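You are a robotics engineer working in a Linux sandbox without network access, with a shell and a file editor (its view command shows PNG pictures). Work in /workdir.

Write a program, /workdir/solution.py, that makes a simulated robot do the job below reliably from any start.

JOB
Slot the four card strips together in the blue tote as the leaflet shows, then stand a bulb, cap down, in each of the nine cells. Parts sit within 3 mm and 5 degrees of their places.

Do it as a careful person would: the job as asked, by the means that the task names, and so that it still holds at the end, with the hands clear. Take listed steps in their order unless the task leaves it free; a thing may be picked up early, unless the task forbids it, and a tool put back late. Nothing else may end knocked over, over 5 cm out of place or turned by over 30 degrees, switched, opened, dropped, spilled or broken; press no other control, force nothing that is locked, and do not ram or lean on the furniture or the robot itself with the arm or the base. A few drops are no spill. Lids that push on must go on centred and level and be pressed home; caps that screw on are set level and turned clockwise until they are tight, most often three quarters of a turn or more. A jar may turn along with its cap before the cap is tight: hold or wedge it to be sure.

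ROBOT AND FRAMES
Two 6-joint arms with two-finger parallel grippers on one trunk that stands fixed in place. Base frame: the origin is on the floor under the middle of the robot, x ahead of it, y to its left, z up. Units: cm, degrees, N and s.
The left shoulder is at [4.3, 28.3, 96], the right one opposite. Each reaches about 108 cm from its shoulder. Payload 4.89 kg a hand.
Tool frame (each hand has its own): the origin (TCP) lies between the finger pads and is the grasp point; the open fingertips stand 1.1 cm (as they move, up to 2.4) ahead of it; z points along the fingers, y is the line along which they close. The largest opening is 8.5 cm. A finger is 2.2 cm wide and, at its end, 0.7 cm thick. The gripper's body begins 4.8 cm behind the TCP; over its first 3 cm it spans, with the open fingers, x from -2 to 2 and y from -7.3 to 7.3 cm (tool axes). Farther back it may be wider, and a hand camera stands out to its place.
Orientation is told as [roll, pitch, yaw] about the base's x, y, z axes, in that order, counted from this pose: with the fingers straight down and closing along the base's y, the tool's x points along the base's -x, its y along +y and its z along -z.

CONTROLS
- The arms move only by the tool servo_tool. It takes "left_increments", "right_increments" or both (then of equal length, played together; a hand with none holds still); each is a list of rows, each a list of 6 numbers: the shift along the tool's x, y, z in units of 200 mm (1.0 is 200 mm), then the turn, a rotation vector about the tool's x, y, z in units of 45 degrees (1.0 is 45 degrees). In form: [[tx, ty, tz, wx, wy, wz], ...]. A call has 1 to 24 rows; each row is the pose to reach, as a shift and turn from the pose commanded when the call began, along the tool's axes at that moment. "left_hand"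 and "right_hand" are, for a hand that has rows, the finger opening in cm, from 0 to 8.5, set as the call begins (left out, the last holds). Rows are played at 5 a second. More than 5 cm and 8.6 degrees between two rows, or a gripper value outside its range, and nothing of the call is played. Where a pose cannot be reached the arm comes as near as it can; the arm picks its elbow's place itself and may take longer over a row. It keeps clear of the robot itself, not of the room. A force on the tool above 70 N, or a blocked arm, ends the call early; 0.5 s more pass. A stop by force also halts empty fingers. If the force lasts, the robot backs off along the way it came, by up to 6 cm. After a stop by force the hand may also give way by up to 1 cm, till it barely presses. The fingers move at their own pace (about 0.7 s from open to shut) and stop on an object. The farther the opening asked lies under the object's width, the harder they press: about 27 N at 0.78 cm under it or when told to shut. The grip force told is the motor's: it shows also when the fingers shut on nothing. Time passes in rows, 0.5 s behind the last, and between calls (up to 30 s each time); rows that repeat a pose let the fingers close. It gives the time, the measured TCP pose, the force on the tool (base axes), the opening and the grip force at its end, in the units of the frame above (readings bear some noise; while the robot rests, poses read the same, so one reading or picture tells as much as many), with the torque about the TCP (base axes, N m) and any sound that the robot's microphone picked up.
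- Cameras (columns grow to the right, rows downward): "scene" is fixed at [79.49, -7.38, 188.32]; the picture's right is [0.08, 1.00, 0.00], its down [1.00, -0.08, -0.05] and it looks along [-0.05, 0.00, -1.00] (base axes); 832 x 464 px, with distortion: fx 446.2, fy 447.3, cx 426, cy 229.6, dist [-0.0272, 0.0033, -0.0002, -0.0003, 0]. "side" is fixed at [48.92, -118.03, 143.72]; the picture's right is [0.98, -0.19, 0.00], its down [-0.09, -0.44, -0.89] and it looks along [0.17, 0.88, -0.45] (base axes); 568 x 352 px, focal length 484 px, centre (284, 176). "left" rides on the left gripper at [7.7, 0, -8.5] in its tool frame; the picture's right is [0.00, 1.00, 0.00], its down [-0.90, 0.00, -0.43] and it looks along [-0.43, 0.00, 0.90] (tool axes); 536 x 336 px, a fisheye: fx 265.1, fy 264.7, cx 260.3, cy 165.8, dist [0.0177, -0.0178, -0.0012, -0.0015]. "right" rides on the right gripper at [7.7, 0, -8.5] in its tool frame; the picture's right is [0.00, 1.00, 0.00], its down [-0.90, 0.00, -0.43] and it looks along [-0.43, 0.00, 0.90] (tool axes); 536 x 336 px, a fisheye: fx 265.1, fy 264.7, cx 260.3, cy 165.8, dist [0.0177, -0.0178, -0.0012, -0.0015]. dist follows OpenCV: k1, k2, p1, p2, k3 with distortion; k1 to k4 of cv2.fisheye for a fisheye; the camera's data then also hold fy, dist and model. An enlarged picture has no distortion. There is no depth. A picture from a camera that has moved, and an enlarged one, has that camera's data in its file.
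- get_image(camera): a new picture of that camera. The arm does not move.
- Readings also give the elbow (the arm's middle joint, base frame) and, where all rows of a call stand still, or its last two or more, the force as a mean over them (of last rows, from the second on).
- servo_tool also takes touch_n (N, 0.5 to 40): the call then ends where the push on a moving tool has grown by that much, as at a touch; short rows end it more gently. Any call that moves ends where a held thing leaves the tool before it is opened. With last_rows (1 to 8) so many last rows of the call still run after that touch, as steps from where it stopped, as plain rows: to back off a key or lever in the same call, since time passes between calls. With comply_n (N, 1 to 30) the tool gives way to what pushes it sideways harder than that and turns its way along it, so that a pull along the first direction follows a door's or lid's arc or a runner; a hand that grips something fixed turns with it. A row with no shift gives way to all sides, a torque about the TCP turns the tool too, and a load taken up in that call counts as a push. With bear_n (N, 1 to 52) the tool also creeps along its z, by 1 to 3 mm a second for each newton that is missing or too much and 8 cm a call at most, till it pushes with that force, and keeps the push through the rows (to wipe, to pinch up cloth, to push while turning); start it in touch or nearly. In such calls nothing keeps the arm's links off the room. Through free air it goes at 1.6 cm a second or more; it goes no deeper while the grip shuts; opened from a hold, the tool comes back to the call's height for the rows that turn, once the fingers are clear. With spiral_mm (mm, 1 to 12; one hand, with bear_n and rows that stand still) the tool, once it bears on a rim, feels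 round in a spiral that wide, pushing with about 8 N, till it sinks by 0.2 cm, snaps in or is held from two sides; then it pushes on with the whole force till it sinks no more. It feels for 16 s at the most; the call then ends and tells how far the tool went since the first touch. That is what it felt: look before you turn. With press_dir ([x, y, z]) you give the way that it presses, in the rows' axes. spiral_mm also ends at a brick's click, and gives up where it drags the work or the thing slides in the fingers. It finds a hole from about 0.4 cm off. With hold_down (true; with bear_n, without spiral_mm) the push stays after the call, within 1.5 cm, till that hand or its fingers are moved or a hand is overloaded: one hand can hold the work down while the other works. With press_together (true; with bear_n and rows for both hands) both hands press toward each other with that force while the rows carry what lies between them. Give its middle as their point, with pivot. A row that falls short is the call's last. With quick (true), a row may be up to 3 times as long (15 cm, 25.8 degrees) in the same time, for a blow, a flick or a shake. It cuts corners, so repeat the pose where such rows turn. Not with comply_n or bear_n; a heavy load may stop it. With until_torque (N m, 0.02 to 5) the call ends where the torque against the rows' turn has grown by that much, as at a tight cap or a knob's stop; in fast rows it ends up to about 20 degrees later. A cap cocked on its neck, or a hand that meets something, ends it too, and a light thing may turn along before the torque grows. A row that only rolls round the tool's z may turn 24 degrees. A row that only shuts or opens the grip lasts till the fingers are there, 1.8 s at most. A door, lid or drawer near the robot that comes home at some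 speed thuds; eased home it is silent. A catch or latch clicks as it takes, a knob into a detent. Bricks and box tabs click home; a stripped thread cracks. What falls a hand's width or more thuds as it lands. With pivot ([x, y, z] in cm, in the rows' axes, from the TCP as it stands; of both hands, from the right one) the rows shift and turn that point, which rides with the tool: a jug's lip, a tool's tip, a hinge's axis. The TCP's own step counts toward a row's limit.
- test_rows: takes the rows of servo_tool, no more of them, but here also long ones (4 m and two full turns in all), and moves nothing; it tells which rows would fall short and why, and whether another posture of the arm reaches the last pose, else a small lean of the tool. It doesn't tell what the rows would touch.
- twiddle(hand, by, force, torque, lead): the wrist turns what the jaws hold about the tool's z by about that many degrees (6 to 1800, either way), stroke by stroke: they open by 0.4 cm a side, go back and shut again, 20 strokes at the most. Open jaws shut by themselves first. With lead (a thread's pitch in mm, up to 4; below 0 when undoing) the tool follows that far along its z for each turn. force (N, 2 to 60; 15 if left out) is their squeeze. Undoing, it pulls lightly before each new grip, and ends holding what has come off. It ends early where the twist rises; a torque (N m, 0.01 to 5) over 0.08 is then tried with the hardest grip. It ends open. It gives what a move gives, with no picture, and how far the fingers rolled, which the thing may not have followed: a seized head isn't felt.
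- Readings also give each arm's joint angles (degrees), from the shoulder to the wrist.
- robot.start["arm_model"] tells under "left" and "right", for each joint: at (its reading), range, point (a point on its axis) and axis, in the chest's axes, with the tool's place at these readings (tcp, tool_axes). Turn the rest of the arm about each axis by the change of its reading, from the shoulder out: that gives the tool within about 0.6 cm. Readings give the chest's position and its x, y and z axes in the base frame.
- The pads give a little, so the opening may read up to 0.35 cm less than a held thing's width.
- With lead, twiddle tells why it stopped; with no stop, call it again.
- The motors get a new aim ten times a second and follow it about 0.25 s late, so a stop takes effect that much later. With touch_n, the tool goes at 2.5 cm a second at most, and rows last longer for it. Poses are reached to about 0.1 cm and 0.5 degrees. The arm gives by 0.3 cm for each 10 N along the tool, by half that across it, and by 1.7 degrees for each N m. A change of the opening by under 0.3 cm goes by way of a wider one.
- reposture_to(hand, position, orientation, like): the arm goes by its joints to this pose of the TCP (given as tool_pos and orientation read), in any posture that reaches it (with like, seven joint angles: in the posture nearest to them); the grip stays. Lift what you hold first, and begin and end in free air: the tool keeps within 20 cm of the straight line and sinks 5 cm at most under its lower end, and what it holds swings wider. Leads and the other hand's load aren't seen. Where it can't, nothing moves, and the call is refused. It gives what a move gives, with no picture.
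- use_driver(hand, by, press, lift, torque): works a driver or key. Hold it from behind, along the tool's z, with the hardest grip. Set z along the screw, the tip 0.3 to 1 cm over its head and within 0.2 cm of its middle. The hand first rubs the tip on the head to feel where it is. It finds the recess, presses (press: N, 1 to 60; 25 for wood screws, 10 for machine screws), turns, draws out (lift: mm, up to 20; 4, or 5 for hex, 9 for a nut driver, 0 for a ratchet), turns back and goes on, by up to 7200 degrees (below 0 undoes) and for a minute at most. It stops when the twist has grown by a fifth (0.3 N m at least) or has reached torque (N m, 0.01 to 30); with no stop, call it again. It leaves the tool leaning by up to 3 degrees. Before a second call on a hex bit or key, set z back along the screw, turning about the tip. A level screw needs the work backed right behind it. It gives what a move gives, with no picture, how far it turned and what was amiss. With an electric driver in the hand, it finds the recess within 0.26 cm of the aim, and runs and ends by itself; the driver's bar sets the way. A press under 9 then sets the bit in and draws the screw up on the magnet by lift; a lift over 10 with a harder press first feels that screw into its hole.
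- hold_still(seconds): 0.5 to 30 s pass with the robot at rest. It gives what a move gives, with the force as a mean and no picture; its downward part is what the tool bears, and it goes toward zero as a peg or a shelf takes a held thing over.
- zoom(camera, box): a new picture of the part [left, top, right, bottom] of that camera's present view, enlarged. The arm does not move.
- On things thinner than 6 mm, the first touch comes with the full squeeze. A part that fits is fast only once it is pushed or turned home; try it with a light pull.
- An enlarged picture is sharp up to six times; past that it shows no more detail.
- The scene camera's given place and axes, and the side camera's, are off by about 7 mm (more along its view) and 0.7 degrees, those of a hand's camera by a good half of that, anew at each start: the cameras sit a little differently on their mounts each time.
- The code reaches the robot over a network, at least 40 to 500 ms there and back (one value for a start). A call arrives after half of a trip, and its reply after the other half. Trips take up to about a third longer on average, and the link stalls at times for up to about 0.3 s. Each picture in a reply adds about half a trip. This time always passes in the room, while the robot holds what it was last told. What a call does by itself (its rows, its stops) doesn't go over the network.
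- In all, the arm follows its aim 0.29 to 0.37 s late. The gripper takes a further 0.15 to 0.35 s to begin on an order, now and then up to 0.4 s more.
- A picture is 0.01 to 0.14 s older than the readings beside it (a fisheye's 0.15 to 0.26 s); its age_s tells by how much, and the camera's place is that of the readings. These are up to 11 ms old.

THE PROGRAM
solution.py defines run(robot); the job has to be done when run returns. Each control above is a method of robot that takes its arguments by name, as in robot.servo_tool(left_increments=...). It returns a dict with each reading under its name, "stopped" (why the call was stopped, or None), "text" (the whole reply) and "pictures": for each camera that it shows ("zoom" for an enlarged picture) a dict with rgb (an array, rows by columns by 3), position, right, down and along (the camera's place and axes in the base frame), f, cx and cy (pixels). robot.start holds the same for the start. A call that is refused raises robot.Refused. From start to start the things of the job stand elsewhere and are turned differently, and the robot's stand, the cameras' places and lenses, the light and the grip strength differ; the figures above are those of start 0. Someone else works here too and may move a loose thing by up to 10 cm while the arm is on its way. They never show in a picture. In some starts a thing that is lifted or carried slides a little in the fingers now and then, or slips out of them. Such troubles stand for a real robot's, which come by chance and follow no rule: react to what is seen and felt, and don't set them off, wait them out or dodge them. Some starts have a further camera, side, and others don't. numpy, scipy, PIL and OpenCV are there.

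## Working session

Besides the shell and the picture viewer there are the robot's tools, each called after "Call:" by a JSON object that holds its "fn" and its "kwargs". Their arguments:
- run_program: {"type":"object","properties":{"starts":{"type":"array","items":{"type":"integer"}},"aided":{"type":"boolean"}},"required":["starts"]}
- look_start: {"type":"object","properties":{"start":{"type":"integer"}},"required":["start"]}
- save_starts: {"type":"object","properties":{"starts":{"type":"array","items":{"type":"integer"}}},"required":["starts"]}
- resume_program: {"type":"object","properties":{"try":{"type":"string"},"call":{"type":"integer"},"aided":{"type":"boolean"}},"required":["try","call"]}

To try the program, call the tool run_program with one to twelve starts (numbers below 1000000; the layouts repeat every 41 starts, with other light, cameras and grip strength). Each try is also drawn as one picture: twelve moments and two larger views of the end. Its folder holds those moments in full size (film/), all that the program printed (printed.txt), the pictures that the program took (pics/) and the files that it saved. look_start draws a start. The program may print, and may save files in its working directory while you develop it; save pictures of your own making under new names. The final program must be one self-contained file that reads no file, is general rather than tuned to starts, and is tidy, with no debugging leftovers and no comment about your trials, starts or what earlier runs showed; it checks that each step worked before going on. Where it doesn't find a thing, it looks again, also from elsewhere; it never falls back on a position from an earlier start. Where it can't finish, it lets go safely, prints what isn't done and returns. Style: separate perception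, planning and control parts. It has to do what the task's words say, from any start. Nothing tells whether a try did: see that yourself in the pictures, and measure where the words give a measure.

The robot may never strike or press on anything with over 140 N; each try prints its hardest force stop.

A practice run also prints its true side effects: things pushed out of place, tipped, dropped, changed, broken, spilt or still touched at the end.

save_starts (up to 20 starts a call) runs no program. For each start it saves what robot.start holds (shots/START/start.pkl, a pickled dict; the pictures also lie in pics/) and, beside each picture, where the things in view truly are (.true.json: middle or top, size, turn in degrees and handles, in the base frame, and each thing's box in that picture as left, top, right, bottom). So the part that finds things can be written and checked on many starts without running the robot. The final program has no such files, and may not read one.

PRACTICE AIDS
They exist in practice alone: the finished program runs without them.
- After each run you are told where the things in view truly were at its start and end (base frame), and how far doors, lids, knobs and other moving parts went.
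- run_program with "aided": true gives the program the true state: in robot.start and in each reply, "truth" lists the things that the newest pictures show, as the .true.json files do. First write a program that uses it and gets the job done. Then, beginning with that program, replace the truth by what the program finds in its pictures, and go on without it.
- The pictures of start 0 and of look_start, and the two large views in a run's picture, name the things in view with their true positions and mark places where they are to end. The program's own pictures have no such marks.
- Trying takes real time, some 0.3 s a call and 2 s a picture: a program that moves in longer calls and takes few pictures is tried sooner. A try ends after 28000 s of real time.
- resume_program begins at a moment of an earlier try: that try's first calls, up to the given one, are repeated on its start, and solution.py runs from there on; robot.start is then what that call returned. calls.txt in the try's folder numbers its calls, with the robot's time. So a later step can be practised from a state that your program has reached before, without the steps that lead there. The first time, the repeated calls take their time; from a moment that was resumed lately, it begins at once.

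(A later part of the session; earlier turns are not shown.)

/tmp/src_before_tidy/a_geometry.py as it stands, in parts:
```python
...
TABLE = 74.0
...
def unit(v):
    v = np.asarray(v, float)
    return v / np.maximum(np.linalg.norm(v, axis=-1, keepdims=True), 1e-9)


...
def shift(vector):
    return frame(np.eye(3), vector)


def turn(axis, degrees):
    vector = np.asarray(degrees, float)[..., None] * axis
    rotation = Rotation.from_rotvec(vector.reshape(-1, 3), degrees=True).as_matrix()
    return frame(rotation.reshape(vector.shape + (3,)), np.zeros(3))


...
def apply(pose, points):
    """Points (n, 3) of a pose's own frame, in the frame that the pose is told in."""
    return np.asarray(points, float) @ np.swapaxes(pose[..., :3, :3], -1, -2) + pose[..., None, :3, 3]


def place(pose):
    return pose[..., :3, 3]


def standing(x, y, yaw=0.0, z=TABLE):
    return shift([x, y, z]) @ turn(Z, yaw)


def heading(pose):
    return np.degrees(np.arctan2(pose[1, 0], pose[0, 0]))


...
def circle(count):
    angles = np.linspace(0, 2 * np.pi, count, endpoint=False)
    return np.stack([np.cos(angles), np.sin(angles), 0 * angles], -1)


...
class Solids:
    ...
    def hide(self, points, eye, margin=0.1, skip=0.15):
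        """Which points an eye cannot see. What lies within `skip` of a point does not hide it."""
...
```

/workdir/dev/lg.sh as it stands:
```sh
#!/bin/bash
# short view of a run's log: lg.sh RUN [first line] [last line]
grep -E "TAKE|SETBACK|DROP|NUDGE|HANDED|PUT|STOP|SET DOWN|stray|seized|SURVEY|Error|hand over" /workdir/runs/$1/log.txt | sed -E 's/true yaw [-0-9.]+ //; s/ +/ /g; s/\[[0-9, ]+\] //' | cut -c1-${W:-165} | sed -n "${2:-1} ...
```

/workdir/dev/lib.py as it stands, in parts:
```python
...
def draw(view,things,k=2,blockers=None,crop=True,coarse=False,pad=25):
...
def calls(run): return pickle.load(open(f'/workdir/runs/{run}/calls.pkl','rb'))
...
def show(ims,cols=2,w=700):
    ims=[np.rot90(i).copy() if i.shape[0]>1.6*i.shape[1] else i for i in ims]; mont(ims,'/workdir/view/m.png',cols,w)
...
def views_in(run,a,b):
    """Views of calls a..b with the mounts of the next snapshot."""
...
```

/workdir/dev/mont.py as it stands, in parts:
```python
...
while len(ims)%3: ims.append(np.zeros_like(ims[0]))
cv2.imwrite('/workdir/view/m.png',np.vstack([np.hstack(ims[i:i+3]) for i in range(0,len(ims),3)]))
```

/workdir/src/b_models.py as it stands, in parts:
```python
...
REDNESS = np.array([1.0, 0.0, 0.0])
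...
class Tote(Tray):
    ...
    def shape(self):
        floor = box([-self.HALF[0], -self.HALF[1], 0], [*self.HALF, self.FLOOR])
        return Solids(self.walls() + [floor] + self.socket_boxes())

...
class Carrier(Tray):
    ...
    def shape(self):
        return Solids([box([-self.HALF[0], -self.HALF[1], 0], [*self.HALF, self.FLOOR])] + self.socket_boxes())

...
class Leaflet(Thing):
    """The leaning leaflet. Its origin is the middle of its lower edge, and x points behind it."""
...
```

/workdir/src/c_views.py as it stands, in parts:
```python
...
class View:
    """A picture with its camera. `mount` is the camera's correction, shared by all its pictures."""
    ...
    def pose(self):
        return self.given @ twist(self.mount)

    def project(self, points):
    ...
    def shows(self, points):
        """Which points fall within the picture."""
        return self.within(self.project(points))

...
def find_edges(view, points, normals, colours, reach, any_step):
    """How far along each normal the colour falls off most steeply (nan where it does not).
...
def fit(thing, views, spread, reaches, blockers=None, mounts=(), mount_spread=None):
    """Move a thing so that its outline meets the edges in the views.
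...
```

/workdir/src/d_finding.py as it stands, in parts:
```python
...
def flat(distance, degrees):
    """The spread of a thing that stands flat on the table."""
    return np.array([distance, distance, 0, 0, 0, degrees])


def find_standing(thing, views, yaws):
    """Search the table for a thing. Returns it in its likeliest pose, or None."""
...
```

View /workdir/runs/023_start107/film.png

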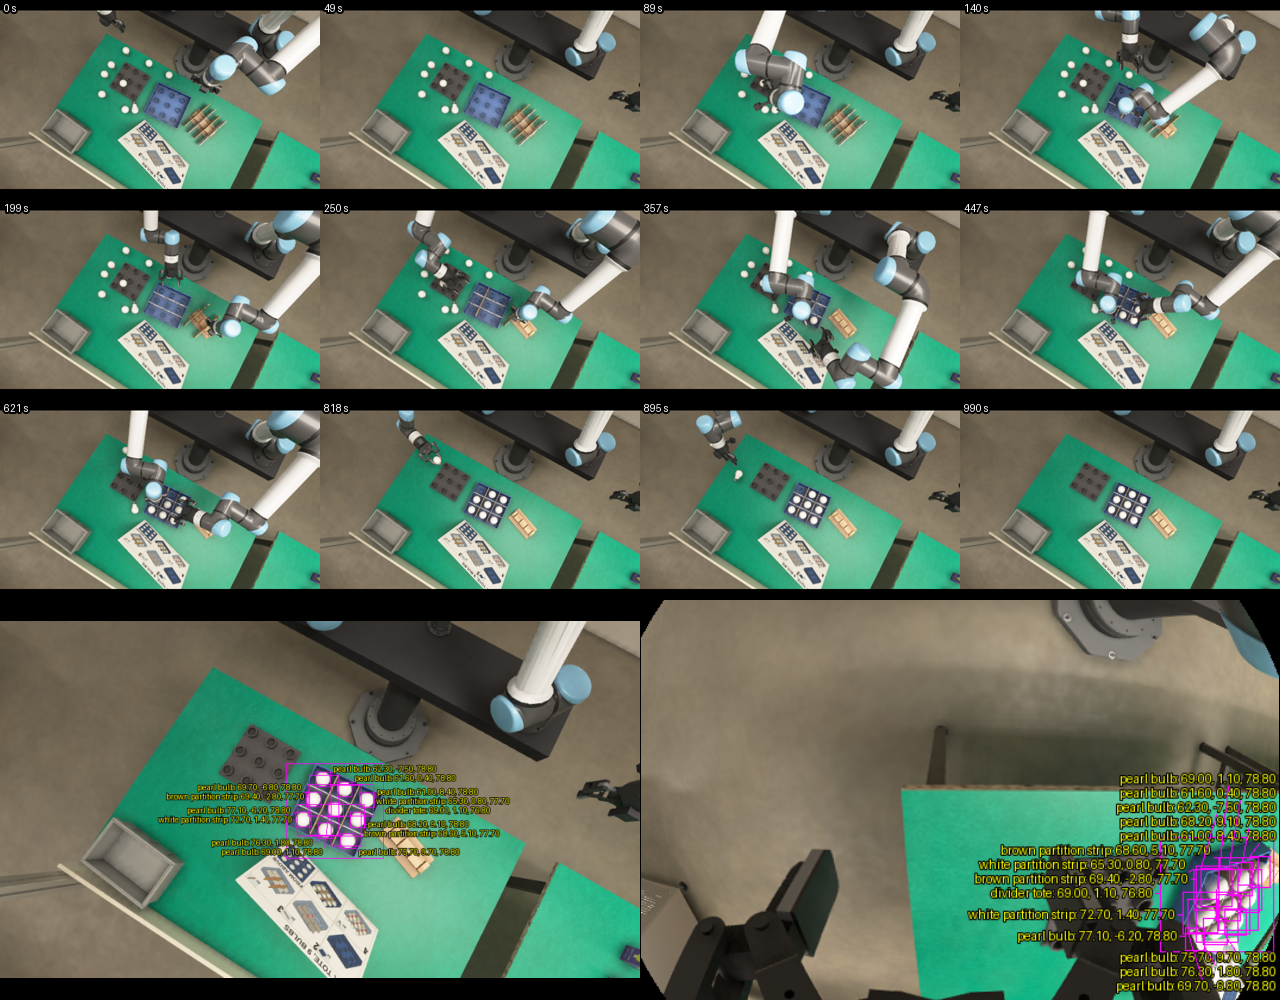

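```bash
cd /workdir; cat > dev/stand_moved.py <<'E'
"""First and last scene frames of tries: differences beyond the work area show a moved leaflet or bin."""
import sys,glob,cv2,numpy as np
runs=[r for p in sys.argv[1:] for r in sorted(glob.glob(f'/workdir/runs/{p}*'),key=lambda r:int(r.split('start')[-1]))]
ims=[]
for r in runs:
    f=sorted(glob.glob(r+'/film/*.png')); a,b=cv2.imread(f[0]),cv2.imread(f[-1])
    ga,gb=a[...,2],b[...,2]
    im=np.dstack([ga,ga,gb]); im=cv2.resize(im,(320,int(320*im.shape[0]/im.shape[1])),interpolation=cv2.INTER_AREA)
    cv2.putText(im,r.split('/')[-1],(3,12),0,0.4,(0,255,255),1); ims.append(im)
h=max(i.shape[0] for i in ims); ims=[np.pad(i,((0,h-i.shape[0]),(0,0),(0,0))) for i in ims]
while len(ims)%6: ims.append(np.zeros_like(ims[0]))
cv2.imwrite('/workdir/view/m.png',np.vstack([np.hstack(ims[i:i+6]) for i in range(0,len(ims),6)]))
E
git -C /workdir status >/dev/null 2>&1; ls dev/*.py | tr '\n' ' '; ls /workdir/*.py; python3 dev/stand_moved.py 021 022 023
```

```text
dev/base.py dev/bot2.py dev/cache_held.py dev/cache_stray.py dev/collect.py dev/drop.py dev/dropb.py dev/ed.py dev/fake.py dev/final.py dev/final2.py dev/final_v1.py dev/fit0.py dev/fit1.py dev/kin.py dev/lib.py dev/mk_stray.py dev/mont.py dev/rec.py dev/rect.py dev/replay.py dev/stand_moved.py dev/stem.py dev/t_bulbs.py dev/t_cal.py dev/t_col.py dev/t_find.py dev/t_h.py dev/t_hc.py dev/t_held.py dev/t_home.py dev/t_hs.py dev/t_lean.py dev/t_lying.py dev/t_miss.py dev/t_plan.py dev/t_prof.py dev/t_rack.py dev/t_res.py dev/t_rescue.py dev/t_sc.py dev/t_scene.py dev/t_strips.py dev/t_strips_plan.py dev/trace.py dev/why.py /workdir/solution.py
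/workdir/summ.py
```

View /workdir/view/m.png

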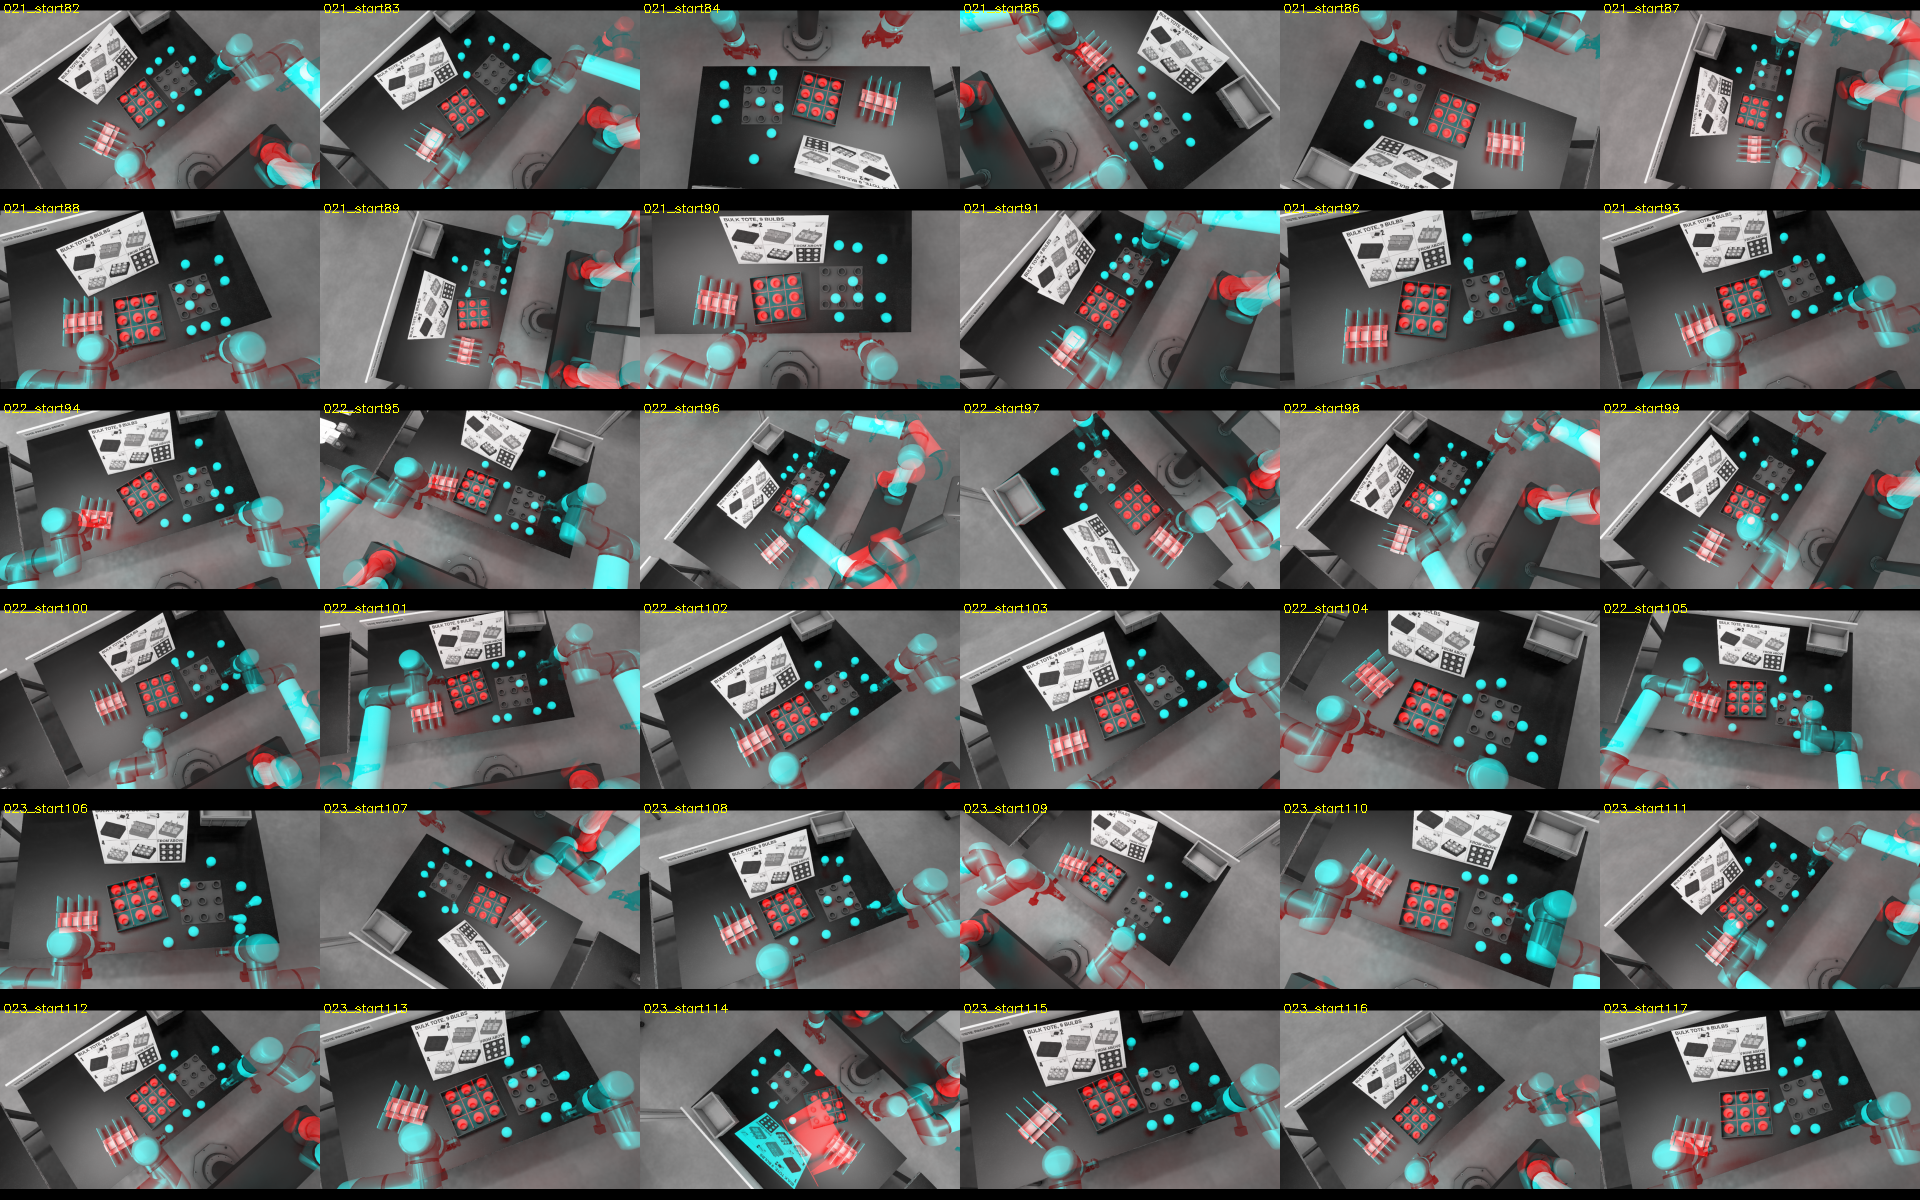

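```bash
cd /workdir; mv dev/mont.py dev/pics.py; cat > dev/mont.py <<'E'
import cv2,numpy as np
def mont(ims,path,cols=2,w=700):
    ims=[cv2.resize(i,(w,max(1,int(i.shape[0]*w/i.shape[1]))),interpolation=cv2.INTER_AREA if i.shape[1]>w else cv2.INTER_CUBIC) for i in ims]
    rows=[]
    for k in range(0,len(ims),cols):
        r=ims[k:k+cols]; h=max(i.shape[0] for i in r)
        r=[np.pad(i,((0,h-i.shape[0]),(0,0),(0,0))) for i in r]
        r+=[np.zeros_like(r[0])]*(cols-len(r)); rows.append(np.hstack(r))
    cv2.imwrite(path,np.vstack(rows))
E
cd dev; python3 - <<'E'
from lib import *
f=sorted(glob.glob('/workdir/runs/022_start97/film/*.png')); ims=[cv2.imread(x) for x in f]
print(ims[0].shape,f)
out=[]
for x,i in zip(f,ims):
    d=np.dstack([ims[0][...,2],ims[0][...,2],i[...,2]]); cv2.putText(d,x.split('/')[-1],(3,20),0,0.6,(0,255,255),1); out.append(d)
mont(out,'/workdir/view/m.png',4,480)
E
./lg.sh 022_start97 | tail -32
```

```text
(400, 640, 3) ['/workdir/runs/022_start97/film/00_0s.png', '/workdir/runs/022_start97/film/01_39s.png', '/workdir/runs/022_start97/film/02_84s.png', '/workdir/runs/022_start97/film/03_140s.png', '/workdir/runs/022_start97/film/04_179s.png', '/workdir/runs/022_start97/film/05_252s.png', '/workdir/runs/022_start97/film/06_317s.png', '/workdir/runs/022_start97/film/07_418s.png', '/workdir/runs/022_start97/film/08_522s.png', '/workdir/runs/022_start97/film/09_720s.png', '/workdir/runs/022_start97/film/10_848s.png', '/workdir/runs/022_start97/film/11_955s.png']
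132 325.8 PUT bulb 1
132 325.8 TAKE right Bulb [ 90.6 -47.37 80.35] yaw 0.0 tilt 0.0 err [-0.3 -0.07 -0.02] tilt 0 [0. 0. 1.25] tool tilt 0 lean 0 open 6.5
138 339.7 seized 4.82
151 368.3 PUT bulb 2
151 368.3 TAKE right Bulb [ 88.34 -27.27 80.35] yaw 0.0 tilt 0.0 err [-0.26 -0.07 -0.02] tilt 0 [0. 0. 1.25] tool tilt 0 lean 0 open 6.5
158 382.6 SETBACK in seize the fingers did not get hold
174 422.4 SURVEY grooves [('brown', -1), ('brown', 1), ('white', -1), ('white', 1)] cells 2 bulbs 7 strips 0
178 442.6 TAKE right Bulb [ 84.92 -30.14 76.42] yaw -54.0 tilt 76.3 err [-0.14 -0.02 -0.05] tilt 79 [0.13 0.76 0.99] tool tilt 39 lean 38 open 6.5
185 460.5 seized 4.84
200 499.7 PUT bulb 3
200 499.7 TAKE right Bulb [ 70.83 -17.63 80.35] yaw 0.0 tilt 0.0 err [-0.17 -0.13 -0.02] tilt 0 [0. 0. 1.25] tool tilt 0 lean 0 open 6.5
208 520.5 seized 4.84
220 548.6 PUT bulb 4
220 548.6 TAKE right Bulb [ 69.85 -28.4 80.95] yaw 0.0 tilt 0.0 err [-0.15 -0. -0.02] tilt 0 [0. 0. 1.25] tool tilt 0 lean 0 open 6.5
226 560.9 seized 4.83
243 600.2 PUT bulb 5
243 600.2 TAKE right Bulb [ 68.16 -49.86 80.35] yaw 0.0 tilt 0.0 err [-0.24 -0.06 -0.02] tilt 0 [0. 0. 1.25] tool tilt 0 lean 0 open 6.5
249 614.5 seized 4.82
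263 648.6 PUT bulb 6
263 648.6 TAKE right Bulb [ 64. -38.87 80.95] yaw 0.0 tilt 0.0 err [-0.2 -0.07 -0.02] tilt 0 [0. 0. 1.25] tool tilt 0 lean 0 open 6.5
269 663.2 seized 4.83
281 688.8 PUT bulb 7
281 688.8 TAKE right Bulb [ 51.3 -46.54 80.35] yaw 0.0 tilt 0.0 err [-0.2 0.06 -0.02] tilt 0 [0. 0. 1.25] tool tilt 0 lean 0 open 6.5
287 701.3 seized 4.84
301 736.5 PUT bulb 8
308 757.0 TAKE right Bulb [106.62 -38.91 76.87] yaw 38.5 tilt 71.9 err [-0.46 0.45 0.26] tilt 79 [-0.62 1.07 0.22] tool tilt 29 lean 80 open 5.7
314 771.3 seized 4.8
339 838.6 PUT bulb 8
346 853.7 TAKE right Bulb [ 76.01 -52.02 76.46] yaw -67.0 tilt 76.7 err [-0.13 0.04 0. ] tilt 79 [0. 0.43 1.17] tool tilt 57 lean 20 open 6.5
352 869.2 seized 4.83
367 908.2 PUT bulb 9
380 942.6 SURVEY grooves [('brown', -1), ('brown', 1), ('white', -1), ('white', 1)] cells 9 bulbs 0 strips 0
```

View /workdir/view/m.png

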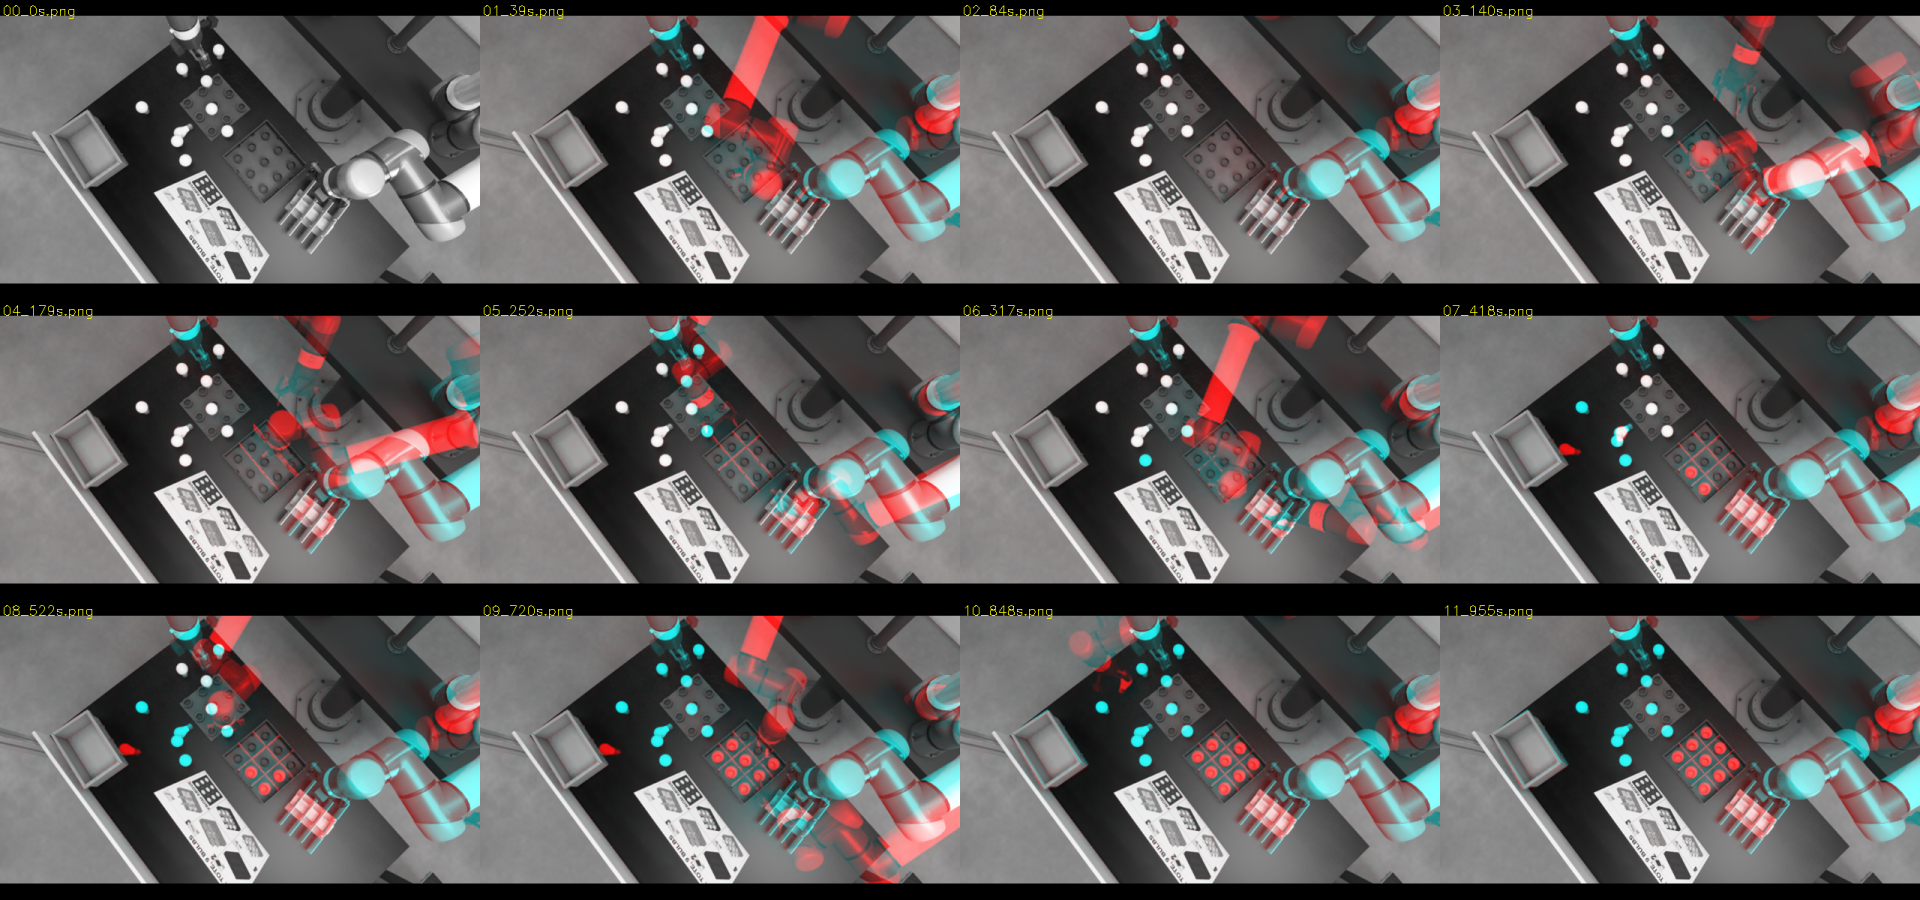

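```bash
cd /workdir/dev; python3 - <<'E'
from lib import *
V,w=views_in('022_start97',160,320)
print([(v.i,v.cam) for v in V])
V=[v for v in V if v.i in (163,171,173,305,307,310) or v.i>300][:8]
ims=[]
for v in V:
    im=draw(v,[w.leaflet],2,crop=False); cv2.putText(im,f'{v.i} {v.cam} {place(v.pose).round(0)}',(5,25),0,0.8,(0,255,255),2); ims.append(im)
show(ims,2,950)
E
```

```text
[(163, 'scene'), (165, 'left'), (167, 'left'), (172, 'right'), (174, 'right'), (176, 'right'), (178, 'right'), (182, 'right'), (190, 'left'), (191, 'right'), (193, 'left'), (200, 'right'), (205, 'right'), (212, 'left'), (213, 'right'), (220, 'right'), (223, 'right'), (231, 'left'), (232, 'right'), (235, 'left'), (236, 'right'), (243, 'right'), (246, 'right'), (255, 'left'), (256, 'right'), (263, 'right'), (266, 'right'), (273, 'left'), (274, 'right'), (281, 'right'), (284, 'right'), (293, 'left'), (294, 'right'), (301, 'right'), (305, 'right'), (308, 'right'), (311, 'right'), (320, 'left')]
```

View /workdir/view/m.png

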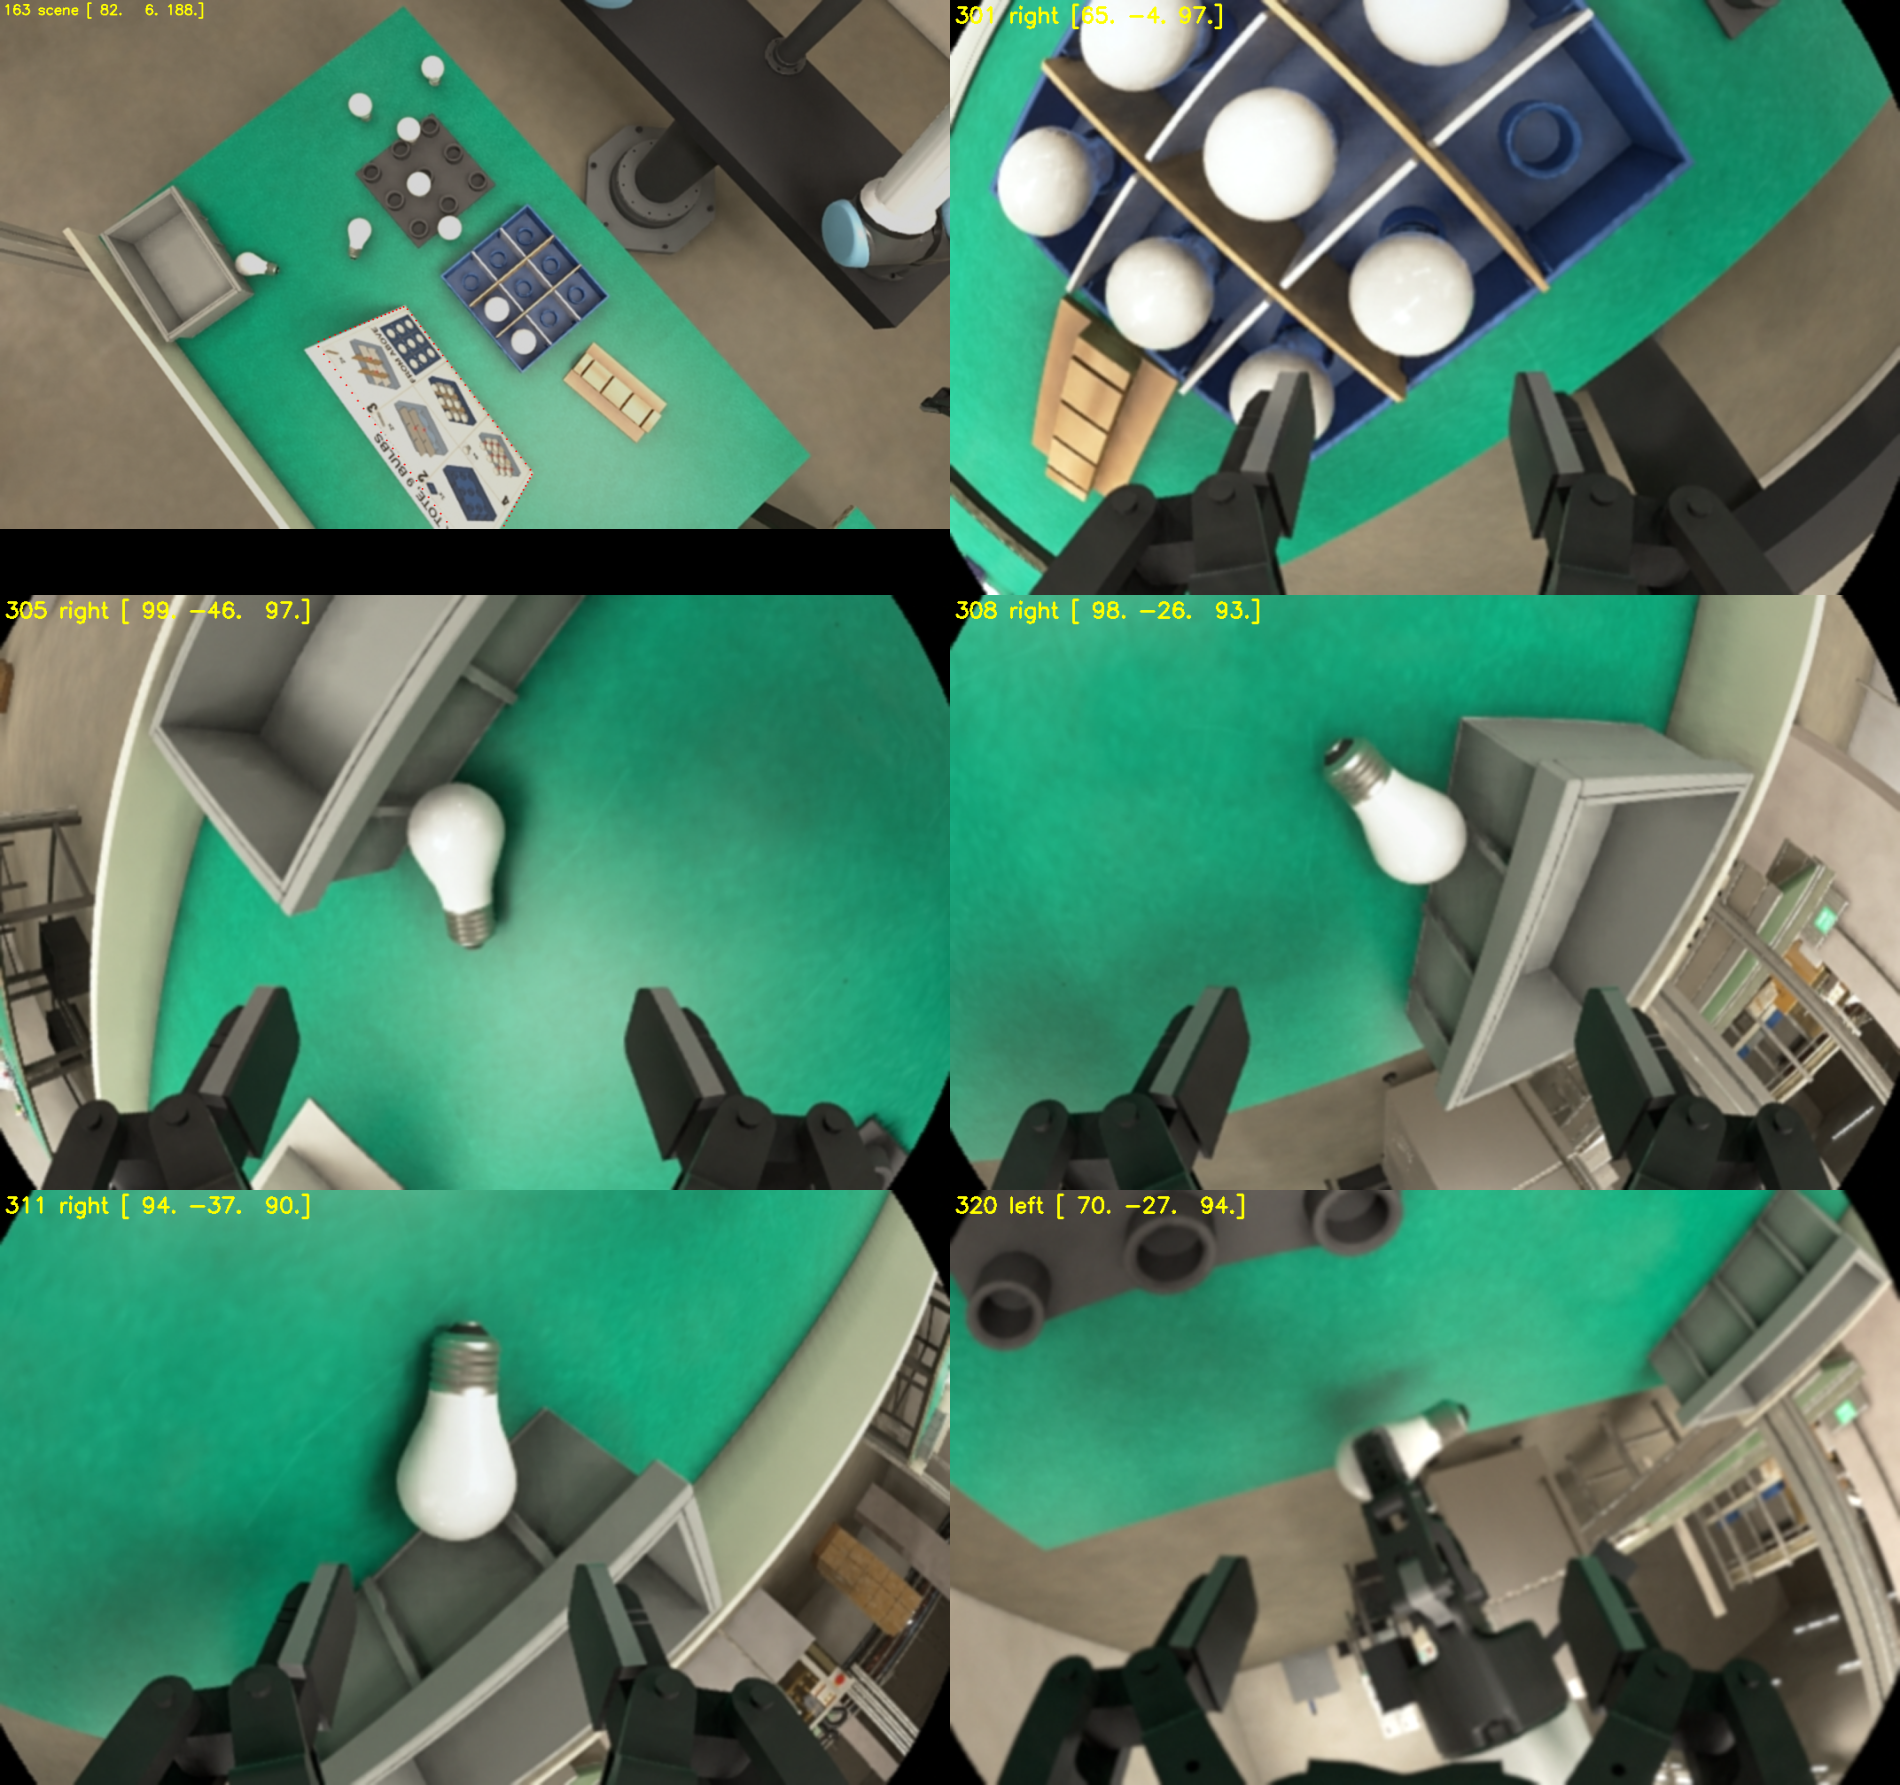

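```bash
cd /workdir/dev; cat > t_leaf.py <<'E'
from lib import *
from scipy.optimize import least_squares
def measure(run):
    L=calls(run); V,w=views_in(run,20,min(len(L)-1,330))
    lf=w.leaflet; p=np.array([*place(lf.pose)[:2],heading(lf.pose),42,29.7,26.0,0.0])
    def make(p):
        l=Leaflet(standing(p[0],p[1],p[2],TABLE+p[6])); l.WIDTH,l.HEIGHT,l.LEAN=p[3:6]; return l
    def pts(p,v):
        l=make(p); up, side = turn(Y, l.LEAN)[:3, 2] * l.HEIGHT, Y * l.WIDTH / 2
        s=np.linspace(.05,.95,15)[:,None]; P=[];N=[]
        for a,b,o in [(-side, side, -up), (up - side, up + side, up), (side, side + up, Y), (-side, up - side, -Y)]:
            q=apply(l.pose,a+s*(b-a)); d=l.pose[:3,:3]@(b-a); n=unit(np.cross(d,q-place(v.pose))); n*=np.sign(n@(l.pose[:3,:3]@o))[:,None]; P.append(q);N.append(n)
        return np.vstack(P),np.vstack(N)
    V=[v for v in V if v.cam=='scene' or np.mean(v.shows(pts(p,v)[0]))>.4]
    for reach in (4,3,2,1.2,.8,.5,.4):
        obs=[]
        for v in V:
            P,N=pts(p,v); ok=v.shows(P)&~v.blockers.hide(P,place(v.pose))
            off=find_edges(v,P,N,np.tile(REDNESS,(len(P),1)),reach,False); ok&=~np.isnan(off)
            obs.append((v,ok,(P+np.nan_to_num(off)[:,None]*N)[ok],N[ok]))
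        def res(q): return np.concatenate([np.sum((pts(q,v)[0][ok]-T)*N,1) for v,ok,T,N in obs])
        r=least_squares(res,p,loss='cauchy',f_scale=reach/5); p=r.x
    print(run,len(V),'old',place(lf.pose)[:2],round(heading(lf.pose),1),'new',p,'in',np.mean(abs(r.fun)<.15).round(2),flush=True)
    return make(p),V
if __name__=='__main__':
    for run in sys.argv[1:]: l,V=measure(run)
    show([draw(v,[l],2,crop=False) for v in V[:6]],2,950)
E
python3 t_leaf.py 021_start82 021_start84 021_start88 022_start95 022_start97
```

```text
021_start82 22 old [102.31   4.42] 13.9 new [102.17   4.52  13.89  42.03  30.04  29.99   0.56] in 0.92
021_start84 29 old [106.55  15.73] -10.0 new [103.84  17.03 -13.9   42.1   30.12  30.07   0.56] in 0.86
021_start88 34 old [103.17  -2.73] 10.0 new [102.95  -2.67  10.05  42.05  30.04  29.94   0.59] in 0.94
022_start95 23 old [96.04 11.69] -8.8 new [95.67 11.9  -8.5  42.   29.99 30.03  0.63] in 0.87
022_start97 19 old [88.7  8.8] -2.4 new [88.57  8.77 -2.42 42.05 30.11 30.11  0.55] in 0.88
```

View /workdir/view/m.png

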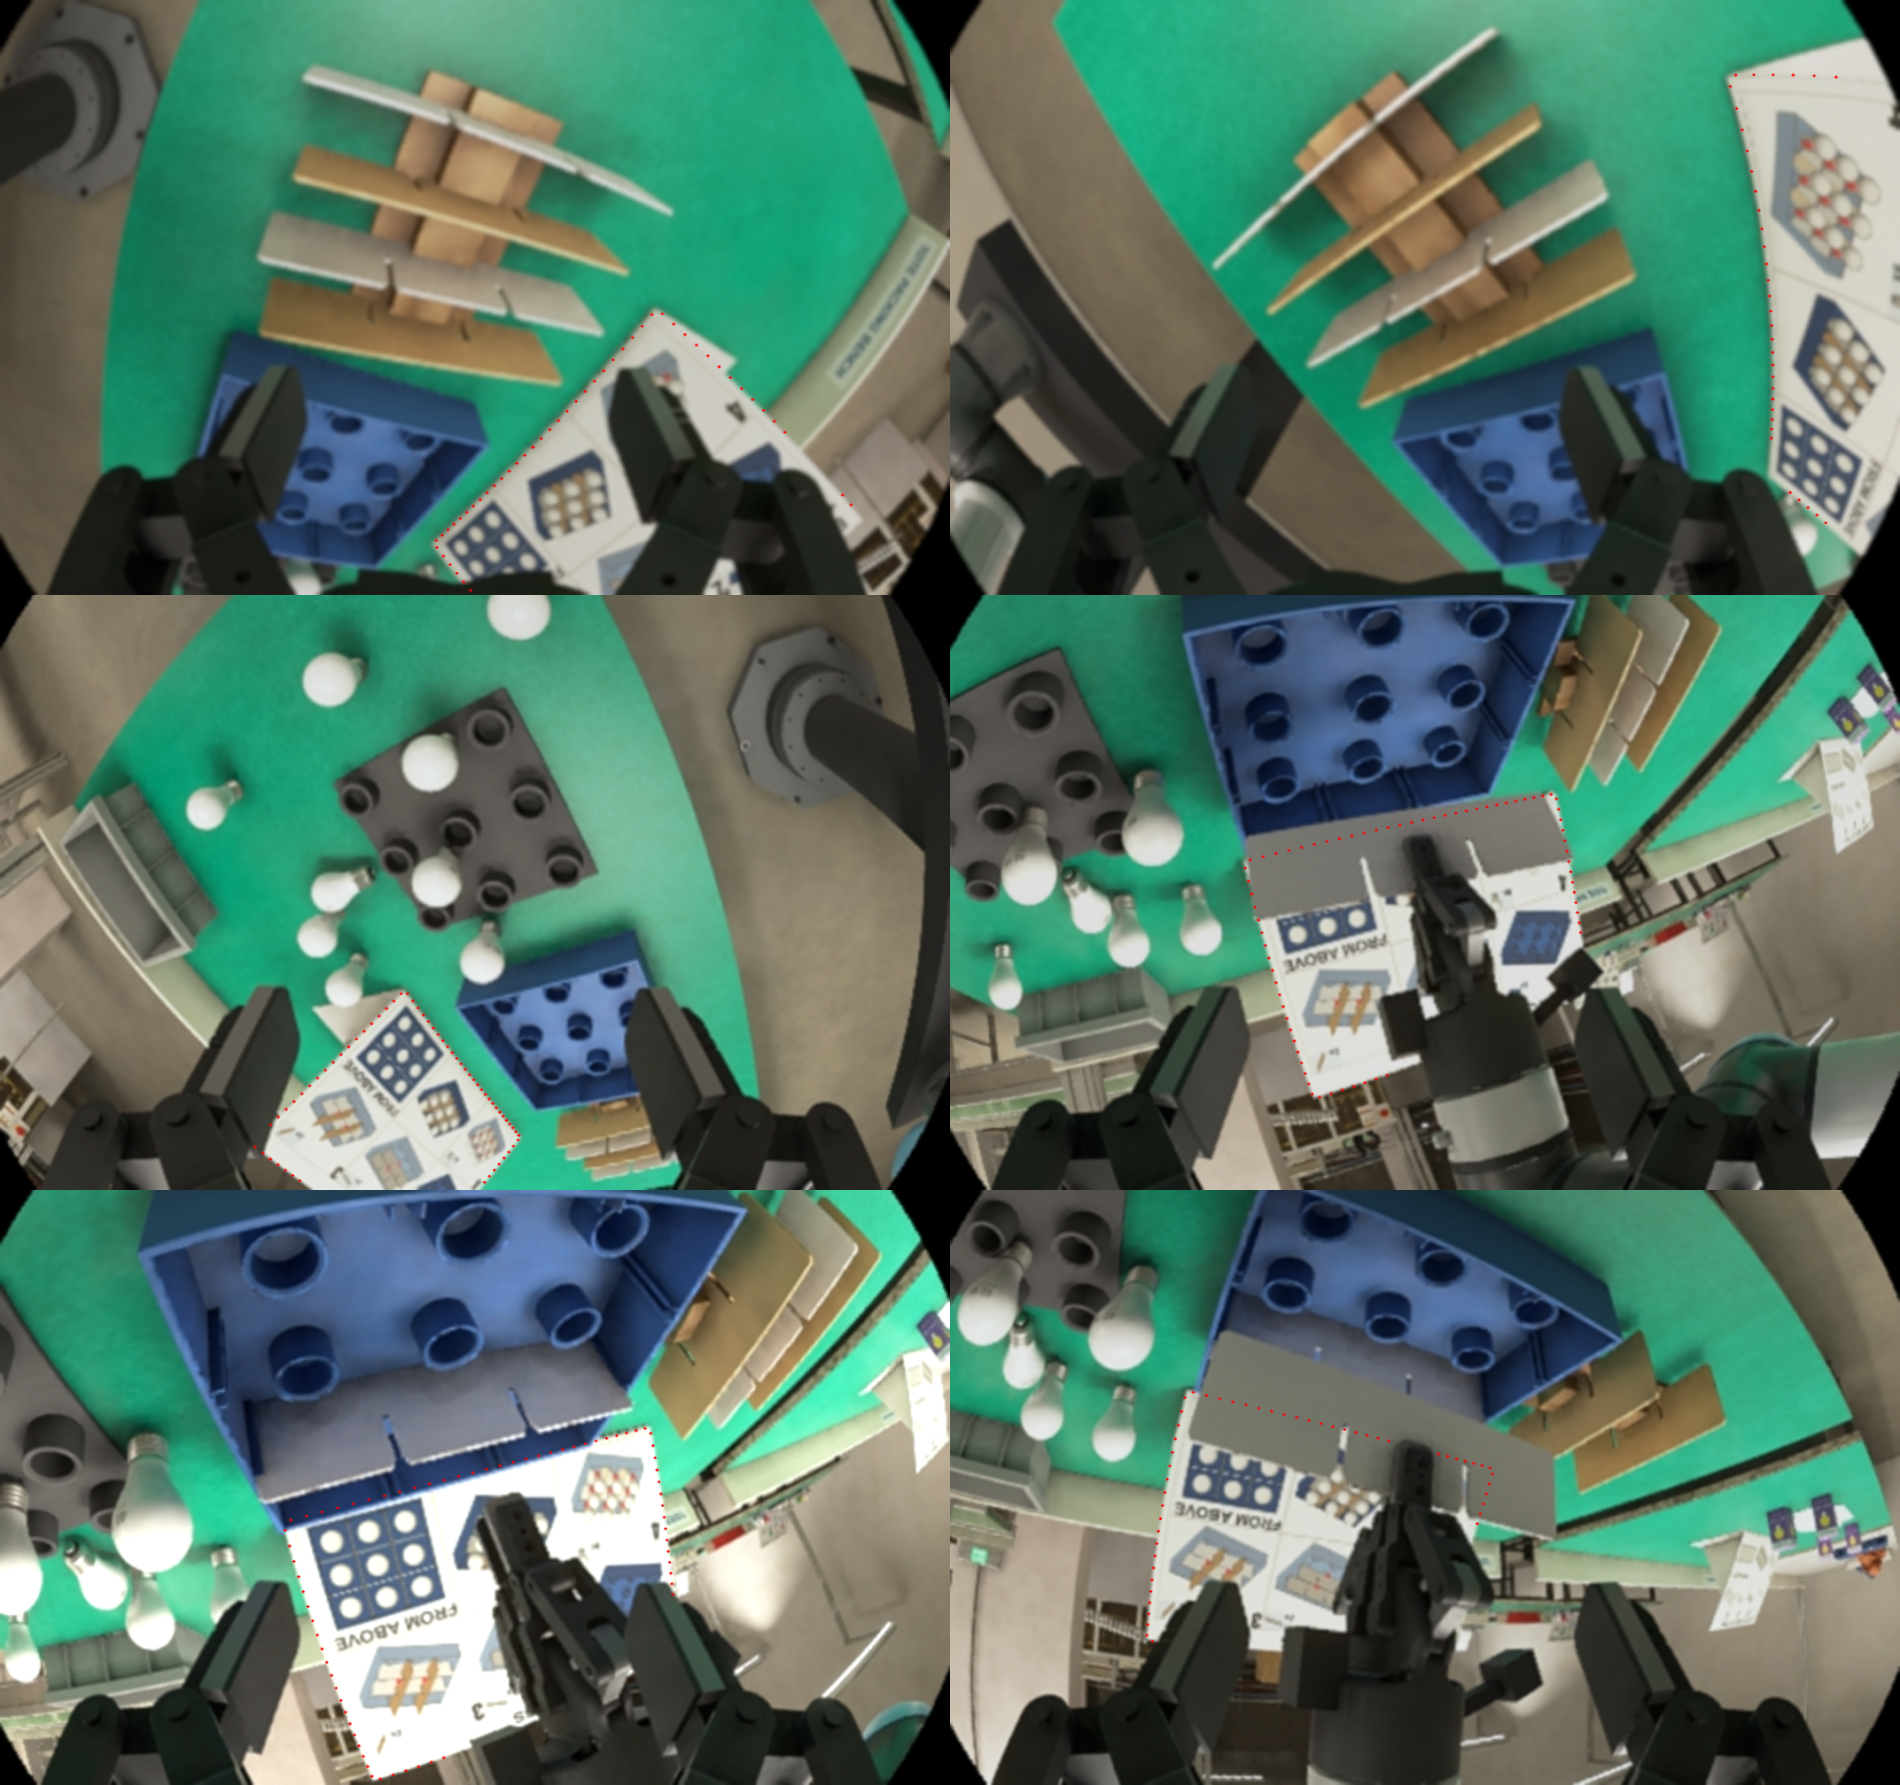

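```bash
cd /workdir/dev; cat >> lib.py <<'E'
def pic_view(run,name,mount=None):
    j=json.load(open(f'/workdir/runs/{run}/pics/{name}.json')); j['rgb']=cv2.imread(f'/workdir/runs/{run}/pics/{name}.png')[...,::-1]
    return View(j,np.zeros(6) if mount is None else mount)
def lines(im,v,segs,k=2,col=(0,0,255)):
    for a,b in segs:
        P=np.linspace(a,b,40); u=(v.project(P)+.5)*k-.5
        for q,ok in zip(u,v.shows(P)):
            if ok: cv2.circle(im,tuple((q*8).round().astype(int)),8,col,-1,cv2.LINE_AA,3)
    return im
def box_lines(at,half):
    C=np.array(list(itertools.product((-1,1),repeat=3)))*half; W=apply(at,C)
    return [(W[i],W[j]) for i in range(8) for j in range(i) if np.sum(C[i]!=C[j])==1]
E
python3 - <<'E'
from lib import *
print(json.load(open('/workdir/runs/023_start114/pics/354_right.json')).keys())
Leaflet.WIDTH,Leaflet.HEIGHT,Leaflet.LEAN=42.05,30.05,30
m=np.zeros(6); V=[pic_view('023_start114',n,m) for n in ('329_right','331_right','335_right','352_right','354_right','356_right','360_right','346_right')]
sc=pic_view('023_start114','343_scene')
l=find_standing(Leaflet(None),[sc],range(-60,61,10)); l.pose=shift(.56*Z)@l.pose
print(place(l.pose),heading(l.pose))
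print(fit(l,V,flat(2,3),(3,2,1,.5,.3,.2),mounts=[m],mount_spread=[.4]*6),place(l.pose),heading(l.pose),m)
ims=[]
for v in [V[1],V[4],V[6],V[5]]:
    im=draw(v,[l],2,crop=False)
    S=[([0,-21,-.3],[15,-21,-.3]),([15,-21,-.3],[15,21,-.3])]+[(a,b) for y in (-13,) for a,b in [([0,y,-.3],[15,y,-.3]),([15,y,-.3],[10,y,17.3])]]
    lines(im,v,[apply(l.pose,s) for s in S],2,(255,0,0)); ims.append(im)
show(ims,2,950)
E
```

```text
dict_keys(['position', 'right', 'down', 'along', 'f', 'cx', 'cy', 'fy', 'dist', 'model', 'age_s'])
[95.02 -8.8  74.56] 3.172178673079202
0.8113207547169812 [96.08 -9.75 74.56] 4.435917628569489 [-0.02 -0.04  0.11 -0.06 -0.31  0.06]
```

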